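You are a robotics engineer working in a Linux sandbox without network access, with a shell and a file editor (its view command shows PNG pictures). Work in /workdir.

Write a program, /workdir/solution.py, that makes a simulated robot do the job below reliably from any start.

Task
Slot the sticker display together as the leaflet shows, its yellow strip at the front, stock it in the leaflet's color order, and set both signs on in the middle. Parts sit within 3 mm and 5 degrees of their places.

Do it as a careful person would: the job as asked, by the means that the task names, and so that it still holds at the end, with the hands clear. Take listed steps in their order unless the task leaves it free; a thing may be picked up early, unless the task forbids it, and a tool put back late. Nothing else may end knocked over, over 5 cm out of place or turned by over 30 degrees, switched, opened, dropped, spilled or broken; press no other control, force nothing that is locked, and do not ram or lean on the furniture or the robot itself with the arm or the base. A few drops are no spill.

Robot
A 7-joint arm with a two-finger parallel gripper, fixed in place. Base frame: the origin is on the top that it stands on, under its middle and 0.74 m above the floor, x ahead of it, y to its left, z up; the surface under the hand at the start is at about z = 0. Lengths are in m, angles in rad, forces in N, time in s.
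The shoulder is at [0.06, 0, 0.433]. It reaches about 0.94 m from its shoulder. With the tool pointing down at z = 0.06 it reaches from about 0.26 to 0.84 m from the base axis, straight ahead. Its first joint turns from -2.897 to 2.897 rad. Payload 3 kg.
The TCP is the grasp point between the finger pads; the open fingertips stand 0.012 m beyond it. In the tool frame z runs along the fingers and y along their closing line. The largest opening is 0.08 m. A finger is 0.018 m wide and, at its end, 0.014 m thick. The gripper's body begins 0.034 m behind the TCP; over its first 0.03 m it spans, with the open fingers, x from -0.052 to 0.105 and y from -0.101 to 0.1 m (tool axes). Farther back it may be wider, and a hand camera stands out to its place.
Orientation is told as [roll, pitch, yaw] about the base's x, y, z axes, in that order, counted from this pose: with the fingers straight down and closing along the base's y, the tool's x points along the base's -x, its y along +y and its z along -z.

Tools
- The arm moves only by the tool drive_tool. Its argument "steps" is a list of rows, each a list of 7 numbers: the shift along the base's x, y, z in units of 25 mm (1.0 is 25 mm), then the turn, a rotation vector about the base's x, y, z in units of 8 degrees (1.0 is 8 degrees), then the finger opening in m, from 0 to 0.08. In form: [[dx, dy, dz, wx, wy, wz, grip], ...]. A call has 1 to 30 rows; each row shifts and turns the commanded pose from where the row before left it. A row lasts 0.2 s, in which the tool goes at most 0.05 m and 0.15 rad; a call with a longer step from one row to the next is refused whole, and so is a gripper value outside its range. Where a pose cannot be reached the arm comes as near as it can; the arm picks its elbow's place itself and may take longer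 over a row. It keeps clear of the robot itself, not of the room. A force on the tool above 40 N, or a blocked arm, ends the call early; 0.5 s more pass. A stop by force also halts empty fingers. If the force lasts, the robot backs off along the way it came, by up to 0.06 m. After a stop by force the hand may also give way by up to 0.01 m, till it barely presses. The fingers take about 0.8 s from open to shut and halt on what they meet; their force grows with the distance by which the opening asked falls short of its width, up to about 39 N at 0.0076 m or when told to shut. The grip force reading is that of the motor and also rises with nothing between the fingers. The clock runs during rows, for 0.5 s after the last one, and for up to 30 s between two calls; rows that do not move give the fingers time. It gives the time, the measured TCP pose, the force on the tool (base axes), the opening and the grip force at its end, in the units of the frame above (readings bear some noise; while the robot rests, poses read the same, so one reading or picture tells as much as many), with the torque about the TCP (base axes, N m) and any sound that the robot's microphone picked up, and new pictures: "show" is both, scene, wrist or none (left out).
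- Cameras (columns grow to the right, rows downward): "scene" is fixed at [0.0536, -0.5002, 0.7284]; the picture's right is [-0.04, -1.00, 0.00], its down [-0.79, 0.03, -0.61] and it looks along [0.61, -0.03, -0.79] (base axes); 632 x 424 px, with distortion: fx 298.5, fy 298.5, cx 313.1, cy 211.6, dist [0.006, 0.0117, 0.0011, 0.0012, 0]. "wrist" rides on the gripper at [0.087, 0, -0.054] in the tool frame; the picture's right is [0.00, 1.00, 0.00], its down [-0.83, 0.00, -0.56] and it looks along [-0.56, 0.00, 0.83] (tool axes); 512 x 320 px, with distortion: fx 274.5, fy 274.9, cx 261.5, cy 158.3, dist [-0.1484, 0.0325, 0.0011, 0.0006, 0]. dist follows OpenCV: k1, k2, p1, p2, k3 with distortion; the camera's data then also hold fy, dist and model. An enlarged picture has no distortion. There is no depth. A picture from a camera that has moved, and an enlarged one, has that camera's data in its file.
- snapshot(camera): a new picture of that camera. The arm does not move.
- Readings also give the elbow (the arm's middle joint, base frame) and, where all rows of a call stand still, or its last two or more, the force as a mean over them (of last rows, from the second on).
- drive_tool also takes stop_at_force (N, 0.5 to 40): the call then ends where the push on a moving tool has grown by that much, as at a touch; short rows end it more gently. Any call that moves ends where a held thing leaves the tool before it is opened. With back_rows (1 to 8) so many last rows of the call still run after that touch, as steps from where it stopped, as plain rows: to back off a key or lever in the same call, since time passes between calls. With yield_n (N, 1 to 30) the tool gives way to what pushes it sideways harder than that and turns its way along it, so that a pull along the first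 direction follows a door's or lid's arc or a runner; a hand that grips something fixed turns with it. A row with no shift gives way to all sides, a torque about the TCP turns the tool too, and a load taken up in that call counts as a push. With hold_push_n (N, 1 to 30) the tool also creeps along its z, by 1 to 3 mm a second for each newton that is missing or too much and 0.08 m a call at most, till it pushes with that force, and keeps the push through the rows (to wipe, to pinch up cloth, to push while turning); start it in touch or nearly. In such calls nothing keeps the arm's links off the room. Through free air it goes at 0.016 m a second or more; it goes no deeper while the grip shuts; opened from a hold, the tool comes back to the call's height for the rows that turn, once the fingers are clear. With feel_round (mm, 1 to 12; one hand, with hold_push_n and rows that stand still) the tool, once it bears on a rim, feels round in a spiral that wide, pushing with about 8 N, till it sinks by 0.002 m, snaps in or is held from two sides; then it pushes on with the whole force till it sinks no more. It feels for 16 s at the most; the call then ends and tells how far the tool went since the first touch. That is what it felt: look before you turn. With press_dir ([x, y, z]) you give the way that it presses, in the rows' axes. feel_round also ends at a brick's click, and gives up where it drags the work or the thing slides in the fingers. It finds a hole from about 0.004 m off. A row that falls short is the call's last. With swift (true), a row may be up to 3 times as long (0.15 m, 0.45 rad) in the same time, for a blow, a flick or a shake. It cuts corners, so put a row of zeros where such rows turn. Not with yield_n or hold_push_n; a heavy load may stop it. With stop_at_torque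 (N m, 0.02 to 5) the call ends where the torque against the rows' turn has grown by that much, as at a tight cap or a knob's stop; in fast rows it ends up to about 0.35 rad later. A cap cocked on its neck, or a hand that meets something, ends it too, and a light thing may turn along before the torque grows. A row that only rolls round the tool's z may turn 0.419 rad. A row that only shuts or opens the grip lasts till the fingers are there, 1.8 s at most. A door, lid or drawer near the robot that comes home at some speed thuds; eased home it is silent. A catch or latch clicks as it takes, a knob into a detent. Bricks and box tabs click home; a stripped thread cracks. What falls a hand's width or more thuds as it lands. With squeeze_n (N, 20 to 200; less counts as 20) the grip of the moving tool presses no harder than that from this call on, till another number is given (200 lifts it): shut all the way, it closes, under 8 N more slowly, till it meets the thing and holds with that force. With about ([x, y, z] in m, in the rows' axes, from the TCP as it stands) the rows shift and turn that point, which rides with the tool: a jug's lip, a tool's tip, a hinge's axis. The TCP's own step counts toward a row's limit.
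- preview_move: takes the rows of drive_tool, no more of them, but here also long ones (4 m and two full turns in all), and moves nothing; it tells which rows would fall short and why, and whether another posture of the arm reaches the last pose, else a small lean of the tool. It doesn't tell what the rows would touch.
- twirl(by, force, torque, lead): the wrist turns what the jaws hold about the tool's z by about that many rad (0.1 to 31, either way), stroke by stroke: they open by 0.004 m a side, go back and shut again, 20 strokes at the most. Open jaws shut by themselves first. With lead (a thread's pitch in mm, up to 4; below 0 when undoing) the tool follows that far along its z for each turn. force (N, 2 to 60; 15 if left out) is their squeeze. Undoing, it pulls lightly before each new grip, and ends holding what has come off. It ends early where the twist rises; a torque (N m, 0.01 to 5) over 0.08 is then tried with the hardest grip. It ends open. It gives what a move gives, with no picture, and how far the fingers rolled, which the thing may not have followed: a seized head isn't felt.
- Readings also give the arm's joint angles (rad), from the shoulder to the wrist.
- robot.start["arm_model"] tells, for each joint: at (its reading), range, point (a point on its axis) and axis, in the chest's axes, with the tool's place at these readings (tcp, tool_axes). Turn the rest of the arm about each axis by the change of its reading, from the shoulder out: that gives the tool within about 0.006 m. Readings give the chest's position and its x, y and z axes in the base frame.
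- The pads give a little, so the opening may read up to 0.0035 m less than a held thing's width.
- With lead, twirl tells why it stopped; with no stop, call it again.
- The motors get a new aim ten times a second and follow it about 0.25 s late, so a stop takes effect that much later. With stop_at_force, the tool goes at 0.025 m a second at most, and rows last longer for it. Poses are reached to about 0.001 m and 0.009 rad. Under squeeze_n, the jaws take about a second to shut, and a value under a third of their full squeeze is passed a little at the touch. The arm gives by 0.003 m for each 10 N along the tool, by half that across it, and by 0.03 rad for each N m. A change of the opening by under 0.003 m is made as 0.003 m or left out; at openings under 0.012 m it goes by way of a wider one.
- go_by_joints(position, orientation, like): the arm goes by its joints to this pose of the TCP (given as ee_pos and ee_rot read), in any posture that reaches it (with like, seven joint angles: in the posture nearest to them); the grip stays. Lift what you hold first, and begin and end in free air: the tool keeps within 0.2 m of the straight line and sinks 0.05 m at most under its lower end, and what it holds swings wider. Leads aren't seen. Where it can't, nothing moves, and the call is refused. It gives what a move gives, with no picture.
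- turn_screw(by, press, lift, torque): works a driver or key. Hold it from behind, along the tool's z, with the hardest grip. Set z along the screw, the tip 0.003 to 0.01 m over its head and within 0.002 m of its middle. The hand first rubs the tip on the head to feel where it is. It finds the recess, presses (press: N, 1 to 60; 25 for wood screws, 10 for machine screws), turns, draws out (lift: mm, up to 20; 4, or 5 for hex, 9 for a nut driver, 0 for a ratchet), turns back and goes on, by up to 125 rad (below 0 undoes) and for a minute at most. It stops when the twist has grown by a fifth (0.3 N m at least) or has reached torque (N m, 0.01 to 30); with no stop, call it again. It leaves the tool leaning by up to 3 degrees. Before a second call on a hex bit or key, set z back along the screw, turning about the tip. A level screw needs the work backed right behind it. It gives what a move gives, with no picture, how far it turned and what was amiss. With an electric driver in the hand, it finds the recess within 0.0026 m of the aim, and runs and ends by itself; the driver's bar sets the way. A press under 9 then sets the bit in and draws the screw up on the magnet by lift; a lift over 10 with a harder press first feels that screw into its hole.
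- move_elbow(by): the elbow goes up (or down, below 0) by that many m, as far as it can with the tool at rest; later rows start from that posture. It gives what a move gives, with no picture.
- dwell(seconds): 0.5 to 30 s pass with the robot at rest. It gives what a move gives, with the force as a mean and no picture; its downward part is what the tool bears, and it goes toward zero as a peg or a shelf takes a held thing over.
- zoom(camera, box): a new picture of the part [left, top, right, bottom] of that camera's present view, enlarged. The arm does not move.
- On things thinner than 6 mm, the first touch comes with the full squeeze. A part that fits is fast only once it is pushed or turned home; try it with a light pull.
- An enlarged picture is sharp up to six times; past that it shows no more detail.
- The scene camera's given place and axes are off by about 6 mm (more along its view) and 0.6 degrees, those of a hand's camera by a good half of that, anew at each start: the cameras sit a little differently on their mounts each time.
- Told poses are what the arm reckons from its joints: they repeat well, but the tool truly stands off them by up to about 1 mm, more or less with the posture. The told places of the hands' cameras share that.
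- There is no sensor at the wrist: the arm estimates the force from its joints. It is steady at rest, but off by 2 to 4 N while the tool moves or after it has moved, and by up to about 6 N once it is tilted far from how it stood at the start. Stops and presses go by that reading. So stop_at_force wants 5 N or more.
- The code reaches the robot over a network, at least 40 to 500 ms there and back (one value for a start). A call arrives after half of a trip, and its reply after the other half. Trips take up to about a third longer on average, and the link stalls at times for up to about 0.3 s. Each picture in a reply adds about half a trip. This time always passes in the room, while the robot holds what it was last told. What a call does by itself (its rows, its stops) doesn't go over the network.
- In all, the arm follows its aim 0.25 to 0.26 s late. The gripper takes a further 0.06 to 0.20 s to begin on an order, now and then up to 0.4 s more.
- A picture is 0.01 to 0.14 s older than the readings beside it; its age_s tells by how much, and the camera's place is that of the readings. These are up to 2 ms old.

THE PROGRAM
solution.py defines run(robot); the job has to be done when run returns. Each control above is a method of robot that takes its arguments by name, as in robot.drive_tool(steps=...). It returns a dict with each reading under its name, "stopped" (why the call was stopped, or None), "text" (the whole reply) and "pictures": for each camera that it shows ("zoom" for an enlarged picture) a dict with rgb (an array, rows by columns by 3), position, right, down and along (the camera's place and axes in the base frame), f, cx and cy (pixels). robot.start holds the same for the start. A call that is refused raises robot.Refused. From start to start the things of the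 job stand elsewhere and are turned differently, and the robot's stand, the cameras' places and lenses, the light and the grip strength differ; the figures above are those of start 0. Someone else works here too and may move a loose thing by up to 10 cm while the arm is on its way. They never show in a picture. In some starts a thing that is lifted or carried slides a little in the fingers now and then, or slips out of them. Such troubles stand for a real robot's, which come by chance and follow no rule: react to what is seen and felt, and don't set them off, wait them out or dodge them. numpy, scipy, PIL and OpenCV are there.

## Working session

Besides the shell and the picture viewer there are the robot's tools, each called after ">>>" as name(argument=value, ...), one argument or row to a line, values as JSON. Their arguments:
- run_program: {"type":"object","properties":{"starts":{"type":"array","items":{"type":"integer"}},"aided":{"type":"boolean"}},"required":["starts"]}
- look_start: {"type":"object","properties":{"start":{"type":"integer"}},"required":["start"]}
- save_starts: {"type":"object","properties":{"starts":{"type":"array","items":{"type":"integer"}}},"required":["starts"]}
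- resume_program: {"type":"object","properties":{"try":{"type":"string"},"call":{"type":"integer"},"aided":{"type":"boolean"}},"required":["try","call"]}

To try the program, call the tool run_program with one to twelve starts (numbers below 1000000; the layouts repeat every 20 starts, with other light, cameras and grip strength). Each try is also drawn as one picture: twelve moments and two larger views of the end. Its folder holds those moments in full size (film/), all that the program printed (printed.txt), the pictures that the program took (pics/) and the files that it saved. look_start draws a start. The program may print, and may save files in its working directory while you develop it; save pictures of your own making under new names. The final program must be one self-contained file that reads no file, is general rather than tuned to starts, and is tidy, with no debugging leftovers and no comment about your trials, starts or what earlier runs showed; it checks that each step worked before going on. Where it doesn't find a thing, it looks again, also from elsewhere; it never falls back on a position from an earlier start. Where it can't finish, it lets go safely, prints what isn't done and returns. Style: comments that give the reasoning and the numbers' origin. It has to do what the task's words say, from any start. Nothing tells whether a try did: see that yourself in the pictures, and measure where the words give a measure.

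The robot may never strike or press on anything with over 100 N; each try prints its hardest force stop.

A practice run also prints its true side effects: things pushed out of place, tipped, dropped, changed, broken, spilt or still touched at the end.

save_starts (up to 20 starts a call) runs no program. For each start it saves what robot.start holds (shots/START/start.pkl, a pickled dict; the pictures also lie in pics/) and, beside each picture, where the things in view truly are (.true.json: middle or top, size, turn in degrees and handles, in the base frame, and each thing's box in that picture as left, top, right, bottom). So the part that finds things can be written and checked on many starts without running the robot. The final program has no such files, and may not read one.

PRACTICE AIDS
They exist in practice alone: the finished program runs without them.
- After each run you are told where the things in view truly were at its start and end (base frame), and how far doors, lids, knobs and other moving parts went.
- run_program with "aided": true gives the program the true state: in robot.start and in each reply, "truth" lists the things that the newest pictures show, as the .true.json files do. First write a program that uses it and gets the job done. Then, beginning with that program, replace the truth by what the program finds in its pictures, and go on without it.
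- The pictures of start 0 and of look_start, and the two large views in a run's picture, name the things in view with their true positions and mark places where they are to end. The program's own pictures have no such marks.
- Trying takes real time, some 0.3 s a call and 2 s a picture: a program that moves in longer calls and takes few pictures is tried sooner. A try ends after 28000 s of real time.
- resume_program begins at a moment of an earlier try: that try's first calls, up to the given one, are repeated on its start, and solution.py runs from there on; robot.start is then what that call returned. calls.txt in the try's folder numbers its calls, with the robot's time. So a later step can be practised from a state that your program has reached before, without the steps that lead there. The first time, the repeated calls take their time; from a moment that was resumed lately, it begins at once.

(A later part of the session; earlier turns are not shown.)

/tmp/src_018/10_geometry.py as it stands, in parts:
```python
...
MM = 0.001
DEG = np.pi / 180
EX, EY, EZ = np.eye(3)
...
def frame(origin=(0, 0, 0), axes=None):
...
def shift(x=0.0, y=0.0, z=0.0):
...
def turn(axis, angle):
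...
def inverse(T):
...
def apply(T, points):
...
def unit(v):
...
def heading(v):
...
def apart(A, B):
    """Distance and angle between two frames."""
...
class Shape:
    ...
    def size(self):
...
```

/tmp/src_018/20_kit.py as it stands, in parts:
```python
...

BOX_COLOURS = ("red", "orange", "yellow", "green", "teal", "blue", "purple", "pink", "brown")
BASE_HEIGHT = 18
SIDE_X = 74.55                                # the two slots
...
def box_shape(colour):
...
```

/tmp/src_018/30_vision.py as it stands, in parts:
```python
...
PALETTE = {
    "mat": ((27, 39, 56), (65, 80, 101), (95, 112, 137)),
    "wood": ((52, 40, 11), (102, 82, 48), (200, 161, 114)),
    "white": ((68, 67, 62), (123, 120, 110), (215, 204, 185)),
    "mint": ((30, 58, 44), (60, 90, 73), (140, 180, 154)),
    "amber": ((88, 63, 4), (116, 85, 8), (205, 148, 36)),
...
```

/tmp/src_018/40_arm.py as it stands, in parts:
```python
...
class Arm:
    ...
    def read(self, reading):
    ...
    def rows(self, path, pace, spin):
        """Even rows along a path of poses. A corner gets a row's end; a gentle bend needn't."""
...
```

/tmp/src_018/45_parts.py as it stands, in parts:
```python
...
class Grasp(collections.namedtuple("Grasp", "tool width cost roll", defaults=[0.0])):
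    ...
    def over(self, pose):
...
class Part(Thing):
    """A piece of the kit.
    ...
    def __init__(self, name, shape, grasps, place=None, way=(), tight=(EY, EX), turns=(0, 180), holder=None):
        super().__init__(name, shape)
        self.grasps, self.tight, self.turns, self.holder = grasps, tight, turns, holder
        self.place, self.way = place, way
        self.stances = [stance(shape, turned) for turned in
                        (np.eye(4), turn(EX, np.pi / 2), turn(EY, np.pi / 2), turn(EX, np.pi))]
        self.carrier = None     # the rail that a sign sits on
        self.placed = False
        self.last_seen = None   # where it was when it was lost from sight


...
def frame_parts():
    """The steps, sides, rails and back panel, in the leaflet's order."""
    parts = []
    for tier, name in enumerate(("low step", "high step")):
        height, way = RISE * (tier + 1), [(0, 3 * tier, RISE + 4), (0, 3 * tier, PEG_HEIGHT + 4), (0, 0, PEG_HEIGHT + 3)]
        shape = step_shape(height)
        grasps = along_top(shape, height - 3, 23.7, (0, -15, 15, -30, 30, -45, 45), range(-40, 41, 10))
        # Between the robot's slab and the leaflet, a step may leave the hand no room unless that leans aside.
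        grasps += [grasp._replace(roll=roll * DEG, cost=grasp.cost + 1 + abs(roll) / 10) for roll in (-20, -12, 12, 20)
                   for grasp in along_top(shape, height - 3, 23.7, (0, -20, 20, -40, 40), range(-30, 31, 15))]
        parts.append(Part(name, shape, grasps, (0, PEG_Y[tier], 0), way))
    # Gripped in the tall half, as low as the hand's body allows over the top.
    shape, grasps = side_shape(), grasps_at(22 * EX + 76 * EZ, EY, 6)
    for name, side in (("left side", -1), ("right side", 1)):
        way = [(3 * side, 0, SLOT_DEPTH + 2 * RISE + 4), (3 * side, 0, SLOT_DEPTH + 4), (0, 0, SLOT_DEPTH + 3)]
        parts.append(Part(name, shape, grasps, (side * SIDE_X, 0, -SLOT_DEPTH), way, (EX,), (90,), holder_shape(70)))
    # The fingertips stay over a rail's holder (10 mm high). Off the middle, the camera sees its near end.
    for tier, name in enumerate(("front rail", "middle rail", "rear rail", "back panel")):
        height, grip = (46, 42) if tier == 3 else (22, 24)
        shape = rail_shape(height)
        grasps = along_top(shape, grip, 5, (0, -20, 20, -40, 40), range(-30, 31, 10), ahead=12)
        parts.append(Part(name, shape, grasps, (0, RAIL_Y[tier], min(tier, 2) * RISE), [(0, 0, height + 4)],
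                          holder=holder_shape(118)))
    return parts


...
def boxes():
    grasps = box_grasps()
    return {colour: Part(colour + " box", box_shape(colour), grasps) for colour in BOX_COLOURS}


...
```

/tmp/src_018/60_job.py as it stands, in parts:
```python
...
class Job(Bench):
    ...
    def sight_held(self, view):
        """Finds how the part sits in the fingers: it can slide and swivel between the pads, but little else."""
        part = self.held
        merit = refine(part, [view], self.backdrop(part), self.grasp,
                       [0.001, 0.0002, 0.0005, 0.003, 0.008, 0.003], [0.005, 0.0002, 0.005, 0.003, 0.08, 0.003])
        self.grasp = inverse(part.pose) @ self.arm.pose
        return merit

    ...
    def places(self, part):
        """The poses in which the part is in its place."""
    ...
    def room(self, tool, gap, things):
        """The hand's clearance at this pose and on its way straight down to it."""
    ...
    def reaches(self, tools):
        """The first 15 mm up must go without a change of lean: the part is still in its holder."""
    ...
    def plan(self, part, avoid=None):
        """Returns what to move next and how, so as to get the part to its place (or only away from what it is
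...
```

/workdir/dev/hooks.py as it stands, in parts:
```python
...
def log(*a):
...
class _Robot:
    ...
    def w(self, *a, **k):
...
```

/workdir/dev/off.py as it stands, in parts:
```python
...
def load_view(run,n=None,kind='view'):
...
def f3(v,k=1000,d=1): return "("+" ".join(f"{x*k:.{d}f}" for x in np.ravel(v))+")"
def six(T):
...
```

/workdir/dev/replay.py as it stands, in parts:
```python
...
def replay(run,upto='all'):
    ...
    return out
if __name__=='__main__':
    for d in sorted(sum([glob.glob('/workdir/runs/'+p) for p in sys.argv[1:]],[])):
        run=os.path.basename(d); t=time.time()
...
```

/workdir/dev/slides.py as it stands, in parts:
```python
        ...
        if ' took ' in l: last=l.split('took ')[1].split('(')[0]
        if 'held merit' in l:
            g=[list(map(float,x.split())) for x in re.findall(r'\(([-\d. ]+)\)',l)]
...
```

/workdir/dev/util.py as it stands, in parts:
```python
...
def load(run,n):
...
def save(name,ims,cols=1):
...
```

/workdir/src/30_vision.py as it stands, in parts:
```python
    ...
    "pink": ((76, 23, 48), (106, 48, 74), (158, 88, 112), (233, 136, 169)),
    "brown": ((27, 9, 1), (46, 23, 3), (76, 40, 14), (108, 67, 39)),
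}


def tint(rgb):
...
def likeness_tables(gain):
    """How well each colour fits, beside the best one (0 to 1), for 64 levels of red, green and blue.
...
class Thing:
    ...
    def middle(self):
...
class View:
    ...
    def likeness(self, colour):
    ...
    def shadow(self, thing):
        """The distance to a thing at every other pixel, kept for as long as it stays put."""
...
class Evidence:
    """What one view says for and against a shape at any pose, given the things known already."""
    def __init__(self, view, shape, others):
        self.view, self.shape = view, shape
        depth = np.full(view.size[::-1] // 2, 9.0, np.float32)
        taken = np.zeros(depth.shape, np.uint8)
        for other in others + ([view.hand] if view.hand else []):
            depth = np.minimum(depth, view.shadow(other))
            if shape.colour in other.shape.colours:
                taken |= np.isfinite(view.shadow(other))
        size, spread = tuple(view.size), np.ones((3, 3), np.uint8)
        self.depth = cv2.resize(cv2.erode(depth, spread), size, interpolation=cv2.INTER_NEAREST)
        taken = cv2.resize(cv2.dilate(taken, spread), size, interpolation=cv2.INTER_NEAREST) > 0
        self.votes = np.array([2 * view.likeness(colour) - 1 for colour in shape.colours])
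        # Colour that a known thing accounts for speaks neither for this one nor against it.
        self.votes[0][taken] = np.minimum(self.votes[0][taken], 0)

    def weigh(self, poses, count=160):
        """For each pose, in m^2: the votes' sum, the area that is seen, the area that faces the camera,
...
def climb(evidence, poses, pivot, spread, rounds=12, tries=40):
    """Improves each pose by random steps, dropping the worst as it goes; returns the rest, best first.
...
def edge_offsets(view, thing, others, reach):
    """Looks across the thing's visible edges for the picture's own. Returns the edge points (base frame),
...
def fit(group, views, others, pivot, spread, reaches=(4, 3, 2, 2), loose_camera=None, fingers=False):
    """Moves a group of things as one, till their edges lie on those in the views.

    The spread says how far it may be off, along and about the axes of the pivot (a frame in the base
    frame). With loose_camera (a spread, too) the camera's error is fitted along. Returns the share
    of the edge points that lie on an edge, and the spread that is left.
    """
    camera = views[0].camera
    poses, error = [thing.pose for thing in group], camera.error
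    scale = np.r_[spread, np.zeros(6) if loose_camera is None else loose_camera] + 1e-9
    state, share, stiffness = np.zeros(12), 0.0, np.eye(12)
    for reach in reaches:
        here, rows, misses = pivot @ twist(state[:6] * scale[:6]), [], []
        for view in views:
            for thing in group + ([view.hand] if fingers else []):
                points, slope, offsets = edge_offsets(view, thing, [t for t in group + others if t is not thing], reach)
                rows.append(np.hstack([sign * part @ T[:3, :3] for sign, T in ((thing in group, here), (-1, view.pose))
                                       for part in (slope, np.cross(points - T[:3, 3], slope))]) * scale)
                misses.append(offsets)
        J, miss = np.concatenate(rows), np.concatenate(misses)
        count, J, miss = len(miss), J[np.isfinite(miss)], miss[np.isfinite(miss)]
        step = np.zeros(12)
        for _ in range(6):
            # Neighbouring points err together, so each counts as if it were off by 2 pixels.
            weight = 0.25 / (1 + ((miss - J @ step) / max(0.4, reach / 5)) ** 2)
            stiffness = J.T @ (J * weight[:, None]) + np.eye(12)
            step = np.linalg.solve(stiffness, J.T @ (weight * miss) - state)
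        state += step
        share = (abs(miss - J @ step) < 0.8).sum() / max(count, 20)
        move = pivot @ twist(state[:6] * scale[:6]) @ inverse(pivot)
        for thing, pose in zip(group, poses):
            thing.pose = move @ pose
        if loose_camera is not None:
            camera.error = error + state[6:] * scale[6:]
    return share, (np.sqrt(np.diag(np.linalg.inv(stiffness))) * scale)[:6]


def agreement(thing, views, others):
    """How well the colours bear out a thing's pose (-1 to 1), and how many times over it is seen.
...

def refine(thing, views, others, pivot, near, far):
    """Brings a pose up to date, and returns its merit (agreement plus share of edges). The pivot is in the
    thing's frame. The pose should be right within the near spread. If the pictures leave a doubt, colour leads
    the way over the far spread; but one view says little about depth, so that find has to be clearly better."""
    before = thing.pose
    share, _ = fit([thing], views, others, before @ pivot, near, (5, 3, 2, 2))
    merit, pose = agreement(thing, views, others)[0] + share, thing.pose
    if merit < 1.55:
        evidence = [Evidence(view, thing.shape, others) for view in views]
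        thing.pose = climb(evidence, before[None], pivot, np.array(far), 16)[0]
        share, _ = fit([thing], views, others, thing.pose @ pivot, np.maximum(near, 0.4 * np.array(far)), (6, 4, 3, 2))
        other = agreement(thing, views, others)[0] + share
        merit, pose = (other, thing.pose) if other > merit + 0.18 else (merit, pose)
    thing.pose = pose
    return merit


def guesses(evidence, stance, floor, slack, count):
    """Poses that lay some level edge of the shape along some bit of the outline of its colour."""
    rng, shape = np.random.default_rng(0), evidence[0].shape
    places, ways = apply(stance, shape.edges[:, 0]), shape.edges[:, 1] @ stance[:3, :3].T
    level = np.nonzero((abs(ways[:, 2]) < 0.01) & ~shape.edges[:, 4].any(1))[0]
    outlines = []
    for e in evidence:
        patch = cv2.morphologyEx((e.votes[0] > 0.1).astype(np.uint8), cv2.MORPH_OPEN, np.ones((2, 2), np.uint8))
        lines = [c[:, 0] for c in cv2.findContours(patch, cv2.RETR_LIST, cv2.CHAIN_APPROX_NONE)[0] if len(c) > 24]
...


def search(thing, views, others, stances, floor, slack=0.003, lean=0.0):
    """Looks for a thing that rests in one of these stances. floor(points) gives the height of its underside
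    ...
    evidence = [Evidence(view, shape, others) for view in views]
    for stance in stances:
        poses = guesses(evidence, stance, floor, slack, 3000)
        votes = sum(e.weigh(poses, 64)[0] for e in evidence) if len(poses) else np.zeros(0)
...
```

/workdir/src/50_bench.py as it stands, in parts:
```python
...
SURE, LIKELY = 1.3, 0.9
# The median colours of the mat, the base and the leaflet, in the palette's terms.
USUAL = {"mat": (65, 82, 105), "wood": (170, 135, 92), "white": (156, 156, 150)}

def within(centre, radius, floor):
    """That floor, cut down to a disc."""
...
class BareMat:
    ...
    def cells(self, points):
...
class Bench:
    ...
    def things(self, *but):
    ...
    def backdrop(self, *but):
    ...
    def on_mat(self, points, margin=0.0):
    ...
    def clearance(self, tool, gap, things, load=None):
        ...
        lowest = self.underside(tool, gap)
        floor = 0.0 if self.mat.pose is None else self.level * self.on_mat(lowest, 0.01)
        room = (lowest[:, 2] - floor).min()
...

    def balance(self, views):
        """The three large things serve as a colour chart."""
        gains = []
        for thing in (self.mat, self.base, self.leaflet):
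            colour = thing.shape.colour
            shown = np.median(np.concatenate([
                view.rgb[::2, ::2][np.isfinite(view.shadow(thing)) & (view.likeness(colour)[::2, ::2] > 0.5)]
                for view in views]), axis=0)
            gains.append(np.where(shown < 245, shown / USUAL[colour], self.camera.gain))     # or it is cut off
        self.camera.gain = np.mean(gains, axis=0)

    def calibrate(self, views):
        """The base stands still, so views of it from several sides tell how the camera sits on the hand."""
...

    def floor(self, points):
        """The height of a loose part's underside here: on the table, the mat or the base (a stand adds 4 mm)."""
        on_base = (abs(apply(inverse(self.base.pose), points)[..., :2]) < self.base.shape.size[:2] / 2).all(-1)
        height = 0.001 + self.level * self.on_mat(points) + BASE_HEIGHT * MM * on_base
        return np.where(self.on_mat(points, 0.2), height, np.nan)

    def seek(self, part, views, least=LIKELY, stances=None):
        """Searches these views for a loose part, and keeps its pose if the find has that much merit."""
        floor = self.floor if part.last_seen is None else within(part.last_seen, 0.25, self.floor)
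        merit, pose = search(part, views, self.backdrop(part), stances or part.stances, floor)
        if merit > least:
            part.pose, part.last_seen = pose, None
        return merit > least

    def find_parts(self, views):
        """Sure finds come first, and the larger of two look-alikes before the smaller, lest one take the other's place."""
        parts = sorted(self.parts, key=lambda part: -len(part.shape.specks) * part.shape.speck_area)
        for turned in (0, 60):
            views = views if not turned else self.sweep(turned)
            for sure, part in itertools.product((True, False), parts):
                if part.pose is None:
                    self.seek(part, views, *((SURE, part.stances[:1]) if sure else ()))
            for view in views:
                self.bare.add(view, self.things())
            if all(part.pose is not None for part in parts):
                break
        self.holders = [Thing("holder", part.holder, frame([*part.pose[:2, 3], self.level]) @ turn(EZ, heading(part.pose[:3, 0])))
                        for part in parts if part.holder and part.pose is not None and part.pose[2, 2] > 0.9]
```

```bash
cd /workdir && cat > /tmp/b.py <<'E'
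exec(open('/workdir/dev/off.py').read().split("if __name__")[0])
S=pickle.load(open('/workdir/dev/samples.pkl','rb'))
C=list(PALETTE); M={}
for run,o in S.items():
    T=likeness_tables(tuple(o['g'])); q=(4*np.sqrt(o['v'][:,1:4])).astype(int); L=(q[:,0]*64+q[:,1])*64+q[:,2]
    for c in C:
        k=(o['paint']==c)&(o['name']!='leaflet')
        if run[-2:]=='55' and c in('brown','orange'): continue
        for d in C: M.setdefault((c,d),[]).append(T[d][L[k]].mean())
for c in C:
    print(c,'own %.2f/%.2f'%(np.mean(M[c,c]),np.min(M[c,c])),' '.join('%s %.2f/%.2f'%(d,np.mean(M[c,d]),np.max(M[c,d])) for d in C if d!=c and np.max(M[c,d])>0.1))
E
python /tmp/b.py
```

```text
mat own 0.95/0.93 
wood own 0.94/0.91 amber 0.06/0.12 brown 0.08/0.17
white own 0.85/0.73 wood 0.16/0.41 mint 0.09/0.20
mint own 0.91/0.86 teal 0.02/0.10
amber own 0.95/0.94 wood 0.02/0.12 orange 0.02/0.11 yellow 0.73/0.83
red own 0.95/0.93 
orange own 0.95/0.91 
yellow own 0.95/0.94 amber 0.46/0.72
green own 0.95/0.95 
teal own 0.95/0.94 
blue own 0.95/0.94 
purple own 0.95/0.95 
pink own 0.93/0.79 red 0.02/0.17
brown own 0.95/0.95 wood 0.04/0.12 orange 0.20/0.38
```

```bash
cd /workdir && python - <<'E'
p='src/30_vision.py'; s=open(p).read()
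s=s.replace('''    "brown": ((27, 9, 1), (46, 23, 3), (76, 40, 14), (108, 67, 39)),
}
''','''    "brown": ((27, 9, 1), (46, 23, 3), (76, 40, 14), (108, 67, 39)),
}
LOOK_ALIKES = {"orange": "brown", "yellow": "amber", "amber": "yellow"}     # what may pass for each, in shade
''')
s=s.replace("            if shape.colour in other.shape.colours:\n","            if {shape.colour, LOOK_ALIKES.get(shape.colour)} & set(other.shape.colours):\n")
s=s.replace("(other, thing.pose) if other > merit + 0.18 else (merit, pose)","(other, thing.pose) if other > max(merit + 0.18, 1.1) else (merit, pose)")
open(p,'w').write(s)

p='src/20_kit.py'; s=open(p).read()
s=s.replace('''BOX_COLOURS = ("red", "orange", "yellow", "green", "teal", "blue", "purple", "pink", "brown")
''','''# Brown is sought before orange: it may pass for orange, but not the other way round.
BOX_COLOURS = ("red", "brown", "orange", "yellow", "green", "teal", "blue", "purple", "pink")
MAT_HEIGHT = 9
''')
open(p,'w').write(s)

p='src/45_parts.py'; s=open(p).read()
s=s.replace('''        self.placed = False
''','''        self.flip = None        # turns it on its head, if only its print tells that
        self.in_doubt = False   # whether that print has yet to be seen
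        self.placed = False
''')
s=s.replace('''    return {colour: Part(colour + " box", box_shape(colour), grasps) for colour in BOX_COLOURS}
''','''    stock = {colour: Part(colour + " box", box_shape(colour), grasps) for colour in BOX_COLOURS}
    for box in stock.values():
        box.flip = shift(z=box.shape.size[2]) @ turn(EY, np.pi)
    return stock
''')
open(p,'w').write(s)

p='src/50_bench.py'; s=open(p).read()
s=s.replace('''USUAL = {"mat": (65, 82, 105), "wood": (170, 135, 92), "white": (156, 156, 150)}''','''USUAL = {"mat": (63, 80, 103), "wood": (170, 134, 90), "white": (147, 147, 140)}''')
a=s.index('    def balance'); b=s.index('    def calibrate')
s=s[:a]+'''    def balance(self, views):
        """The three large things serve as a colour chart, but for channels that the camera cuts off."""
        chart = (self.mat, self.base, self.leaflet)
        shown = np.array([np.median(np.concatenate([
            view.rgb[::2, ::2][np.isfinite(view.shadow(thing)) & (view.likeness(thing.shape.colour)[::2, ::2] > 0.5)]
            for view in views]), axis=0) for thing in chart])
        self.camera.gain = np.average(shown / [USUAL[thing.shape.colour] for thing in chart], 0, shown < 245)

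'''+s[b:]
a=s.index('    def floor(self'); b=s.index('    def find_parts')
s=s[:a]+'''    def floor(self, points):
        """The height of what a loose part rests on here: the table, the mat or the base."""
        on_base = (abs(apply(inverse(self.base.pose), points)[..., :2]) < self.base.shape.size[:2] / 2).all(-1)
        height = self.level + MM * (BASE_HEIGHT * on_base - MAT_HEIGHT * ~self.on_mat(points))
        return np.where(self.on_mat(points, 0.2), height, np.nan)

    def tell_ends(self, part, views):
        """Turns a box's pose end for end if its white ring says so. Half the ring's area counts as proof."""
        if part.flip is not None:
            poses, others = np.array([part.pose, part.pose @ part.flip]), self.backdrop(part)
            votes = sum(Evidence(view, part.shape, others).weigh(poses, 600)[0] for view in views)
            if np.ptp(votes) > 270 * MM ** 2:
                part.pose, part.in_doubt = poses[votes.argmax()], False

    def seek(self, part, views, least=LIKELY, stances=None):
        """Searches these views for a loose part, and keeps its pose if the find has that much merit."""
        floor = self.floor if part.last_seen is None else within(part.last_seen, 0.25, self.floor)
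        others = self.backdrop(part)
        merit, pose = search(part, views, others, stances or part.stances, floor)
        if merit > least:
            part.pose, part.last_seen, part.in_doubt = pose, None, part.flip is not None
            if not part.carrier:    # a sign's stand raises it; all else rests on the floor, which pins its depth
                part.pose = shift(z=floor(part.middle) - apply(pose, part.shape.corners)[:, 2].min()) @ pose
                fit([part], views, others, frame(part.middle), [0.004, 0.004, 0, 0, 0, 0.03], (5, 3, 2, 2))
            self.tell_ends(part, views)
        return merit > least

'''+s[b:]
s=s.replace("floor = 0.0 if self.mat.pose is None else self.level * self.on_mat(lowest, 0.01)","floor = 0.0 if self.mat.pose is None else self.level - MAT_HEIGHT * MM * ~self.on_mat(lowest, 0.01)")
open(p,'w').write(s)
E
(python dev/replay.py '018_start4*' > /tmp/r1.txt 2>&1 &) ; python dev/replay.py '018_start5*'; sleep 20; cat /tmp/r1.txt
```

```text
018_start50 [1.01 1.03 1.01] med [0.5 1.2 0.3] rms [0.6 1.3 0.4] [] t 20
018_start51 [0.5  0.52 0.54] med [-0.5  0.1  0.1] rms [0.6 0.5 0.2] [] t 34
018_start53 [1.06 1.02 0.99] med [ 0.2 -1.2 -0.1] rms [0.4 1.2 0.2] [] t 17
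018_start54 [1.3  1.23 1.18] med [1.2 0.8 0.2] rms [1.3 0.9 0.2] [] t 23
018_start55 [1.54 1.58 1.59] med [-1.   0.2  0.4] rms [1.2 0.4 0.4] [] t 15
018_start57 [0.93 0.91 0.91] med [-1.1 -0.4  0.3] rms [1.2 0.4 0.3] [] t 18
018_start40 [0.96 0.98 0.99] med [ 1.1  0.5 -0.3] rms [1.1 0.8 0.3] [] t 16
Traceback (most recent call last):
  File "/workdir/dev/replay.py", line 37, in <module>
    try: job=replay(run)
             ~~~~~~^^^^^
  File "/workdir/dev/replay.py", line 23, in replay
    if upto=='all': job.find_parts(job.views); job.order=job.read_leaflet()
                    ~~~~~~~~~~~~~~^^^^^^^^^^^
  File "<string>", line 1402, in find_parts
  File "<string>", line 1386, in seek
  File "<string>", line 706, in search
  File "<string>", line 677, in guesses
IndexError: list index out of range
```

```bash
cd /workdir && python - <<'E'
p='src/30_vision.py'; s=open(p).read()
s=s.replace("    for stance in stances:\n        poses = guesses(","    for stance in stances if views else ():\n        poses = guesses(")
open(p,'w').write(s)
E
(python dev/replay.py '018_start4[2357]' > /tmp/r1.txt 2>&1 &) ; grep -n "REVIEW" -A22 runs/018_start53/log.txt | cut -c1-150 | grep -v " ok "; cat > /tmp/a.py <<'E'
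exec(open('/workdir/dev/replay.py').read().split("if __name__=='__main__':\n    for")[0])
g=replay('018_start51','survey').camera.gain
for n in (56,69,106,156,169,182,196):
    job,view=load_view('018_start51',n); job.camera.gain=g; b=job.grasp
    m=job.sight_held(view); t=[t for t in job.truth if job.held.name.split()[0] in t['name'] or 'side' in t['name']]; t=min(t,key=lambda t:np.linalg.norm(t['centre']-job.held.middle))
    print(n,job.held.name,'%.2f'%m,six(inverse(b)@job.grasp),f3(job.base.pose[:3,:3].T@(t['centre']-job.held.middle)))
E
python /tmp/a.py; sleep 30; cat /tmp/r1.txt
```

```text
115:[280  547s] REVIEW
116-[284  554s]   display True share 0.81 (-0.1 0.2 0.8)(-0.0 -0.0 0.1)
117-[284  554s]   display True share 0.83 (0.7 -0.3 0.5)(-0.0 -0.0 -0.0)
121-[284  554s]   inspect back panel BAD 2 merit 0.98 0.6 mm 0.3 deg (0.4 -0.3 0.2)  TRUE-est (-1 -1 -1) tilt 0/0 yaw -0
132-[284  554s] BACK PANEL real 2245 cpu 87
133-[284  554s] TROUBLE in plan : there is no way to grip the back panel
134-[284  554s]   RECOVER None
135-[286  564s] BACK PANEL real 2271 cpu 90
136-[286  564s] TROUBLE in plan : there is no way to grip the back panel
137-[286  564s]   RECOVER None
56 low step 0.71 (-0.3 0.1 -0.6)(-0.0 0.1 0.1) (-2.4 0.4 -2.8)
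69 low step 1.20 (0.2 0.1 -0.3)(0.0 -0.2 0.1) (-23.8 -0.3 -1.1)
106 low step 1.07 (-0.4 -0.1 1.0)(0.0 -0.0 -0.0) (-24.1 0.4 1.2)
156 low step 1.26 (0.3 0.0 0.6)(0.0 -1.2 0.0) (-0.9 -0.3 -0.1)
169 high step 1.42 (0.0 -0.0 -0.4)(-0.1 0.1 0.1) (-0.3 0.4 0.2)
182 left side 1.78 (-0.2 -0.0 0.0)(-0.0 -0.0 -0.0) (-0.1 -1.0 -0.1)
196 right side 1.69 (0.0 0.0 0.1)(-0.0 0.0 0.0) (-0.8 -1.3 -2.0)
018_start42 [1.11 1.15 1.19] med [-1.3 -0.5 -0.8] rms [1.3 0.5 0.8] [] t 19
018_start43 [0.98 1.01 1.07] med [-0.9  0.4  0.3] rms [0.9 0.5 0.3] [] t 14
```

```bash
cd /workdir && cat /tmp/r1.txt | tail -2; cat > dev/gains.py <<'E'
exec(open('/workdir/dev/replay.py').read().split("if __name__=='__main__':\n    for")[0])
G={}
for d in sorted(glob.glob('/workdir/runs/018*')):
    run=os.path.basename(d)
    if '41' not in run: G[run]=replay(run,'survey').camera.gain
pickle.dump(G,open('/workdir/dev/gains.pkl','wb'))
E
python dev/gains.py; cat > /tmp/a.py <<'E'
exec(open('/workdir/dev/off.py').read().split("if __name__")[0])
G=pickle.load(open('/workdir/dev/gains.pkl','rb'))
def shares(job,view):
    part=job.held; P,sl,off=edge_offsets(view,part,job.backdrop(part),2); ok=abs(off)<0.8
    T=job.arm.pose; J=np.c_[sl@T[:3,0],sl@T[:3,2],np.cross(P-T[:3,3],sl)@T[:3,1]]
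    W=J**2
    return np.r_[ok.mean(),(W*ok[:,None]).sum(0)/W.sum(0)]
R={}
for run in sys.argv[1:]:
    run='018_start'+run
    for l in open(f'/workdir/runs/{run}/log.txt'):
        if 'held merit' not in l: continue
        n=int(l[1:4]); job,view=load_view(run,n); job.camera.gain=G[run]
        if run[-2:]=='51' and (n<150 or n>200): continue
        m=job.sight_held(view); part=job.held; s=shares(job,view); g=job.grasp; rows=[np.r_[m,s]]
        for d in (shift(x=0.007),shift(x=-0.007),shift(z=0.006),turn(EY,0.1)):
            part.pose=job.arm.pose@d@inverse(g)
            sh,_=fit([part],[view],job.backdrop(part),job.arm.pose,[0.001, 0.0002, 0.0005, 0.003, 0.008, 0.003],(5,3,2,2))
            e=apart(part.pose,job.arm.pose@inverse(g))
            rows.append(np.r_[sh+agreement(part,[view],job.backdrop(part))[0],shares(job,view)]*(np.nan if e[0]<0.002 and e[1]<0.03 else 1))
        R.setdefault(part.name.split()[-1] if 'sign' not in part.name else part.name,[]).append(rows)
pickle.dump(R,open('/tmp/R%s.pkl'%sys.argv[1],'wb'))
E
(python /tmp/a.py 40 42 43 45 47 &  python /tmp/a.py 50 51 53 54 55 57; wait); cat > /tmp/b.py <<'E'
import pickle,numpy as np,warnings
warnings.simplefilter('ignore')
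R=pickle.load(open('/tmp/R40.pkl','rb'))
for k,v in pickle.load(open('/tmp/R50.pkl','rb')).items(): R[k]+=v
for k,v in R.items():
    v=np.array(v); w=v[...,2:].min(-1)
    print(k,len(v),'TRUE merit',np.quantile(v[:,0,0],[0,.1,.5]).round(2),'share',np.quantile(v[:,0,1],[0,.1,.5]).round(2),'worst',np.quantile(w[:,0],[0,.1,.5]).round(2),'| FALSE merit',np.nanquantile(v[:,1:,0],[.5,.9,1]).round(2),'worst',np.nanquantile(w[:,1:],[.5,.9,1]).round(2))
E
python /tmp/b.py
```

```text
018_start45 [0.89 0.89 0.91] med [-1.6  0.7 -0.1] rms [1.7 0.7 0.2] [] t 13
018_start47 [0.86 0.89 0.85] med [-0.9  0.8  0.3] rms [1.  0.8 0.3] [] t 14
step 23 TRUE merit [1.26 1.37 1.51] share [0.63 0.81 0.89] worst [0.51 0.69 0.86] | FALSE merit [0.97 1.35 1.45] worst [0.1  0.37 0.82]
side 23 TRUE merit [1.62 1.66 1.76] share [0.83 0.9  0.94] worst [0.01 0.22 0.46] | FALSE merit [1.49 1.63 1.73] worst [0.2  0.34 0.57]
rail 30 TRUE merit [1.51 1.65 1.79] share [0.77 0.82 0.98] worst [0.42 0.47 0.66] | FALSE merit [1.55 1.71 1.81] worst [0.11 0.47 0.72]
panel 13 TRUE merit [1.49 1.64 1.71] share [0.74 0.86 0.96] worst [0.24 0.58 0.77] | FALSE merit [1.45 1.64 1.71] worst [0.15 0.4  0.55]
small sign 21 TRUE merit [1.22 1.3  1.47] share [0.57 0.72 0.8 ] worst [0.51 0.61 0.71] | FALSE merit [0.9  1.3  1.45] worst [0.24 0.54 0.76]
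box 101 TRUE merit [0.93 1.5  1.74] share [0.63 0.73 0.87] worst [0.09 0.53 0.91] | FALSE merit [1.15 1.39 1.53] worst [0.06 0.23 0.65]
header sign 11 TRUE merit [1.13 1.3  1.6 ] share [0.71 0.72 0.84] worst [0.68 0.76 0.9 ] | FALSE merit [1.44 1.58 1.64] worst [0.06 0.15 0.28]
```

```bash
cd /workdir && python - <<'E'
p='src/30_vision.py'; s=open(p).read()
s=s.replace('''    frame). With loose_camera (a spread, too) the camera's error is fitted along. Returns the share
    of the edge points that lie on an edge, and the spread that is left.
''','''    frame). With loose_camera (a spread, too) the camera's error is fitted along. Returns the share
    of the edge points that lie on an edge, and that share among the edges across the axis where it is least:
    a long thing that is off lengthwise still has most of its edges right.
''')
s=s.replace('''    state, share, stiffness = np.zeros(12), 0.0, np.eye(12)
''','''    state = np.zeros(12)
''')
s=s.replace('''        count, J, miss = len(miss), J[np.isfinite(miss)], miss[np.isfinite(miss)]
''','''        across, found = unit(J[:, :3] / scale[:3]) ** 2, np.isfinite(miss)
        J, miss = J[found], miss[found]
''')
s=s.replace('''        share = (abs(miss - J @ step) < 0.8).sum() / max(count, 20)
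''','''        found[found] = abs(miss - J @ step) < 0.8
''')
s=s.replace('''    return share, (np.sqrt(np.diag(np.linalg.inv(stiffness))) * scale)[:6]
''','''    return found.sum() / max(len(found), 20), (found @ across / np.maximum(across.sum(0), 1)).min()
''')
a=s.index('def refine'); b=s.index('def guesses')
s=s[:a]+'''def refine(thing, views, others, pivot, near, far, hints=()):
    """Brings a pose up to date, and returns its merit (agreement plus share of edges). The pivot is in the
    thing's frame. The pose should be right within the near spread. If the pictures leave a doubt, the hints (other
    poses) are tried, and colour leads the way over the far spread; but one view says little about depth, so
    such a find has to be clearly better."""
    def tried(pose, spread, handicap):
        thing.pose = pose
        share, weakest = fit([thing], views, others, pose @ pivot, spread, (6, 4, 3, 2) if handicap else (5, 3, 2, 2))
        merit = agreement(thing, views, others)[0] + share
        return Trial(merit + weakest - handicap if merit > 1.1 or not handicap else 0, merit, thing.pose)

    before = thing.pose
    trials = [tried(before, near, 0)]
    if trials[0].score < 2.3:
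        evidence = [Evidence(view, thing.shape, others) for view in views]
        starts = [*hints, climb(evidence, before[None], pivot, np.array(far), 16)[0]]
        trials += [tried(pose, np.maximum(near, 0.4 * np.array(far)), 0.35) for pose in starts]
    _, merit, thing.pose = max(trials, key=lambda trial: trial.score)
    return merit


'''+s[b:]
s=s.replace('''def refine(''','''Trial = collections.namedtuple("Trial", "score merit pose")


def refine(''')
open(p,'w').write(s)
p='src/60_job.py'; s=open(p).read()
s=s.replace('''[0.005, 0.0002, 0.005, 0.003, 0.08, 0.003])
''','''[0.005, 0.0002, 0.005, 0.003, 0.08, 0.003],
                       [shift(z=-drop * MM) @ part.pose for drop in (5, 10, 15)])
''')
open(p,'w').write(s)
E
cat > /tmp/a.py <<'E'
exec(open('/workdir/dev/off.py').read().split("if __name__")[0])
G=pickle.load(open('/workdir/dev/gains.pkl','rb'))
R={}
for run in sys.argv[1:]:
    run='018_start'+run; nb=0
    for l in open(f'/workdir/runs/{run}/log.txt'):
        if 'held merit' not in l: continue
        n=int(l[1:4]); job,view=load_view(run,n); job.camera.gain=G[run]
        if run[-2:]=='51' and (n<150 or n>200): continue
        part=job.held; b=job.grasp
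        nb+='box' in part.name
        if 'box' in part.name and nb%3: continue
        t=time.time(); m=job.sight_held(view); t=time.time()-t; g=job.grasp; P=part.pose; rows=[np.r_[m,np.multiply(apart(b,g),[1000,1/DEG]),t]]
        for d in (shift(z=0.007),shift(z=0.013),job.arm.pose@turn(EY,0.1)@inverse(job.arm.pose)):
            part.pose=d@P; job.grasp=inverse(part.pose)@job.arm.pose; m=job.sight_held(view)
            rows.append(np.r_[m,np.multiply(apart(job.grasp,g),[1000,1/DEG]),0])
        R.setdefault(part.name.split()[-1] if 'sign' not in part.name else part.name,[]).append(rows)
        if rows[0][1]>2.5 or rows[0][2]>1.5: print(run,n,part.name,six(inverse(b)@g),'| was',l[12:70].strip())
pickle.dump(R,open('/tmp/R%s.pkl'%sys.argv[1],'wb'))
E
(python /tmp/a.py 40 42 43 45 47 &  python /tmp/a.py 50 51 53 54 55 57; wait); cat > /tmp/b.py <<'E'
import pickle,numpy as np,warnings
R=pickle.load(open('/tmp/R40.pkl','rb'))
for k,v in pickle.load(open('/tmp/R50.pkl','rb')).items(): R[k]+=v
for k,v in R.items():
    v=np.array(v)
    print(k,len(v),'t %.1f'%v[:,0,3].mean(),'recovered',((v[:,1:,1]<2)&(v[:,1:,2]<2)).mean(0).round(2),'err mm',np.quantile(v[:,1:,1],[.5,.9],axis=0).T.round(1).tolist(),'deg',np.quantile(v[:,1:,2],.9,axis=0).round(1))
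E
python /tmp/b.py
```

```text
018_start40 97 right side (-0.5 -0.1 0.2)(-0.1 2.8 0.1) | was held merit 1.68 (-0.2 0.0 -0.2)(-0.0 0.2 -0.0) gap 5.9
018_start40 181 small sign (2.4 -0.1 0.2)(-0.2 -4.8 -0.1) | was held merit 1.50 (2.4 -0.1 0.2)(-0.2 -4.9 -0.1) gap 35.3
018_start51 156 low step (-0.2 -0.0 0.1)(-0.0 -2.5 0.2) | was held merit 1.49 (-0.2 -0.1 0.2)(-0.2 -2.6 0.2) gap 23.4
step 23 t 0.3 recovered [1.   1.   0.43] err mm [[0.1, 0.6], [0.1, 0.6], [0.4, 1.3]] deg [0.2 0.3 5.6]
side 23 t 0.2 recovered [0.61 0.57 0.17] err mm [[1.2, 7.1], [0.6, 3.8], [0.5, 3.5]] deg [0.5 1.5 5.7]
rail 30 t 0.1 recovered [0.83 0.6  0.03] err mm [[1.1, 2.7], [1.4, 3.1], [0.6, 1.2]] deg [0.5 0.8 5.5]
panel 13 t 0.2 recovered [0.92 0.77 0.  ] err mm [[1.0, 1.8], [0.7, 2.4], [2.3, 3.5]] deg [0.4 0.7 5.5]
small sign 21 t 0.2 recovered [0.52 0.81 0.1 ] err mm [[1.7, 2.4], [0.9, 2.1], [0.7, 1.3]] deg [3.4 1.9 5.9]
box 31 t 0.1 recovered [1.   1.   0.39] err mm [[0.4, 0.9], [0.4, 0.9], [1.9, 4.2]] deg [0.7 0.7 5.7]
header sign 11 t 0.2 recovered [0.73 0.91 0.  ] err mm [[1.2, 6.8], [1.2, 1.5], [0.5, 2.2]] deg [0.5 0.5 5.7]
```

```bash
cd /workdir
python - <<'E'
p='/workdir/src/60_job.py'; s=open(p).read()
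s=s.replace('''                       [shift(z=-drop * MM) @ part.pose for drop in (5, 10, 15)])
''','''                       [shift(z=-drop * MM) @ part.pose for drop in (5, 10, 15)]
                       + [self.arm.pose @ turn(EY, swivel * DEG) @ inverse(self.grasp) for swivel in (-5, 5)])
''')
open(p,'w').write(s)
p='/workdir/src/30_vision.py'; s=open(p).read()
s=s.replace("0.4 * np.array(far)), 0.35)","0.4 * np.array(far)), 0.45)")
open(p,'w').write(s)
E
(python /tmp/a.py 40 42 43 45 47 &  python /tmp/a.py 50 51 53 54 55 57; wait); python /tmp/b.py
```

```text
018_start51 156 low step (-0.2 -0.0 0.1)(-0.0 -2.5 0.2) | was held merit 1.49 (-0.2 -0.1 0.2)(-0.2 -2.6 0.2) gap 23.4
018_start54 229 teal box (1.7 0.0 0.3)(0.0 -2.4 -0.0) | was held merit 1.71 (1.0 -0.0 0.3)(0.0 0.0 -0.0) gap 16.8  T
018_start40 181 small sign (0.5 0.0 1.0)(-0.0 -3.2 0.0) | was held merit 1.50 (2.4 -0.1 0.2)(-0.2 -4.9 -0.1) gap 35.3
step 23 t 0.3 recovered [1.   0.96 1.  ] err mm [[0.2, 0.6], [0.1, 0.6], [0.1, 0.4]] deg [0.3 0.3 0.3]
side 23 t 0.2 recovered [0.43 0.52 0.7 ] err mm [[6.3, 7.4], [0.7, 11.9], [0.2, 1.9]] deg [4.3 5.3 5.7]
rail 30 t 0.1 recovered [0.8  0.6  0.77] err mm [[1.2, 3.1], [1.4, 3.1], [1.1, 1.8]] deg [0.4 0.8 5.4]
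panel 13 t 0.2 recovered [0.92 0.77 0.85] err mm [[1.0, 1.8], [0.7, 2.4], [0.7, 1.2]] deg [0.4 0.7 2.2]
small sign 21 t 0.2 recovered [0.52 0.81 0.38] err mm [[1.7, 2.4], [0.9, 2.1], [0.7, 1.7]] deg [3.4 1.6 6. ]
box 31 t 0.1 recovered [1.   1.   0.97] err mm [[0.4, 0.9], [0.4, 0.8], [0.3, 0.7]] deg [0.7 0.7 0.4]
header sign 11 t 0.2 recovered [0.73 0.91 0.82] err mm [[1.2, 6.8], [1.2, 1.5], [0.3, 0.7]] deg [0.5 0.5 5.6]
```

```bash
cd /workdir && sed -i 's/way, (EX,), (90,), holder_shape(70)/way, (EX, 2.5 * EY), (90,), holder_shape(70)/' src/45_parts.py && cat > /tmp/a.py <<'E'
exec(open('/workdir/dev/off.py').read().split("if __name__")[0])
job,_=load_view('018_start42',142,'state'); part=job.by['small sign']
print(f3(part.middle),f3(apply(inverse(job.base.pose),part.middle)),part.pose[2,:3].round(2),'yaw',heading(part.pose[:3,0])/DEG-job.facing)
for g in part.grasps:
    T=g.over(part.pose)
    print(f3(g.tool[:3,3],d=0),'w %.0f'%(g.width*1000),job.reaches([T]),sorted([(round(job.room(T,g.entry_gap,[t])*1000,1),t.name) for t in job.things(part)])[:3],
      [sorted([(round(job.room(G@g.tool,g.gap,[t])*1000,1),t.name) for t in job.things(part)])[0] for G in job.places(part)])
for r in ('50','53'):
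    for l in open(f'/workdir/runs/018_start{r}/log.txt'):
        if 'no way to grip' in l: break
    n=int(l[1:4]); name=l.split('grip the ')[1].strip(); job,_=load_view('018_start'+r,n,'state'); part=job.by[name]
    print(r,n,name,f3(part.middle),'r %.3f'%np.linalg.norm(part.middle[:2]),f3(apply(inverse(job.base.pose),part.middle)),'x axis vs radial %.0f'%((heading(part.pose[:3,0])-heading(part.middle))/DEG),'z axis vs radial %.0f'%((heading(part.pose[:3,2])-heading(part.middle))/DEG))
E
python /tmp/a.py; python dev/off.py 018_start42 2 2 13 15 >/dev/null
```

```text
(645.1 -159.6 25.6) (142.8 125.6 -1.8) [ 0. -0.  1.] yaw 43.70289629047723
(0 0 31) w 36 [ True] [(np.float64(0.0), 'back panel'), (np.float64(0.0), 'header sign'), (np.float64(0.0), 'right side')] [(np.float64(2.7), 'back panel'), (np.float64(8.6), 'front rail')]
(0 0 31) w 36 [ True] [(np.float64(0.0), 'back panel'), (np.float64(0.0), 'header sign'), (np.float64(0.0), 'right side')] [(np.float64(8.6), 'front rail'), (np.float64(2.7), 'back panel')]
(0 0 35) w 36 [ True] [(np.float64(0.0), 'back panel'), (np.float64(0.0), 'header sign'), (np.float64(0.0), 'right side')] [(np.float64(6.7), 'back panel'), (np.float64(12.5), 'middle rail')]
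(0 0 35) w 36 [ True] [(np.float64(0.0), 'back panel'), (np.float64(0.0), 'header sign'), (np.float64(0.0), 'right side')] [(np.float64(12.5), 'middle rail'), (np.float64(6.7), 'back panel')]
(0 0 35) w 3 [ True] [(np.float64(0.0), 'right side'), (np.float64(3.0), 'back panel'), (np.float64(5.7), 'header sign')] [(np.float64(0.0), 'back panel'), (np.float64(0.0), 'back panel')]
(0 0 35) w 3 [ True] [(np.float64(7.2), 'pink box'), (np.float64(8.0), 'header sign'), (np.float64(19.3), 'brown box')] [(np.float64(0.0), 'back panel'), (np.float64(0.0), 'back panel')]
50 239 teal box (843.8 191.4 7.5) r 0.865 (432.8 27.6 -19.7) x axis vs radial 130 z axis vs radial 40
53 259 purple box (819.4 202.2 7.4) r 0.844 (423.0 48.5 -19.1) x axis vs radial 115 z axis vs radial 25
```

```bash
cd /workdir && cat > /tmp/a.py <<'E'
exec(open('/workdir/dev/off.py').read().split("if __name__")[0])
job,_=load_view('018_start42',142,'state'); part=job.by['small sign']
bp=Job.best_plan
def best_plan(self,part,pose,goals,things,*a):
    t=time.time(); out=bp(self,part,pose,goals,things,*a); print(part.name,f3(apply(inverse(job.base.pose),pose[:3,3]),d=0),'goals',len(goals),'things',len(things),out and round(out.price,2),'t %.1f'%(time.time()-t)); return out
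Job.best_plan=best_plan
try: job.plan(part)
except Trouble as e: print(e)
im=np.zeros(job.bare.votes.shape+(3,),np.uint8); im[job.bare.votes>0]=(90,110,160)
for t in job.things():
    if t is not job.pedestal: im[job.bare.cells(apply(t.pose,t.shape.skin))]=PALETTE.get(t.shape.colour)[-1]
save('a',[cv2.resize(im.transpose(1,0,2)[::-1],None,fx=5,fy=5,interpolation=0)],1)
E
python /tmp/a.py
```

```text
small sign (143 126 -17) goals 2 things 27 None t 0.1
small sign (31 123 -18) goals 2 things 27 None t 0.1
small sign (-148 12 -18) goals 2 things 27 None t 0.1
small sign (21 123 -18) goals 2 things 27 None t 0.1
small sign (-148 -28 -18) goals 2 things 27 None t 0.1
small sign (162 -17 -17) goals 2 things 27 None t 0.1
small sign (143 126 -17) goals 24 things 27 None t 1.0
small sign (143 126 -17) goals 2 things 17 None t 0.1
small sign (31 123 -18) goals 2 things 17 None t 0.1
small sign (-148 12 -18) goals 2 things 17 None t 0.1
small sign (21 123 -18) goals 2 things 17 None t 0.1
small sign (-148 -28 -18) goals 2 things 17 None t 0.1
small sign (162 -17 -17) goals 2 things 17 None t 0.1
small sign (143 126 -17) goals 24 things 17 None t 0.9
there is no way to grip the small sign
```

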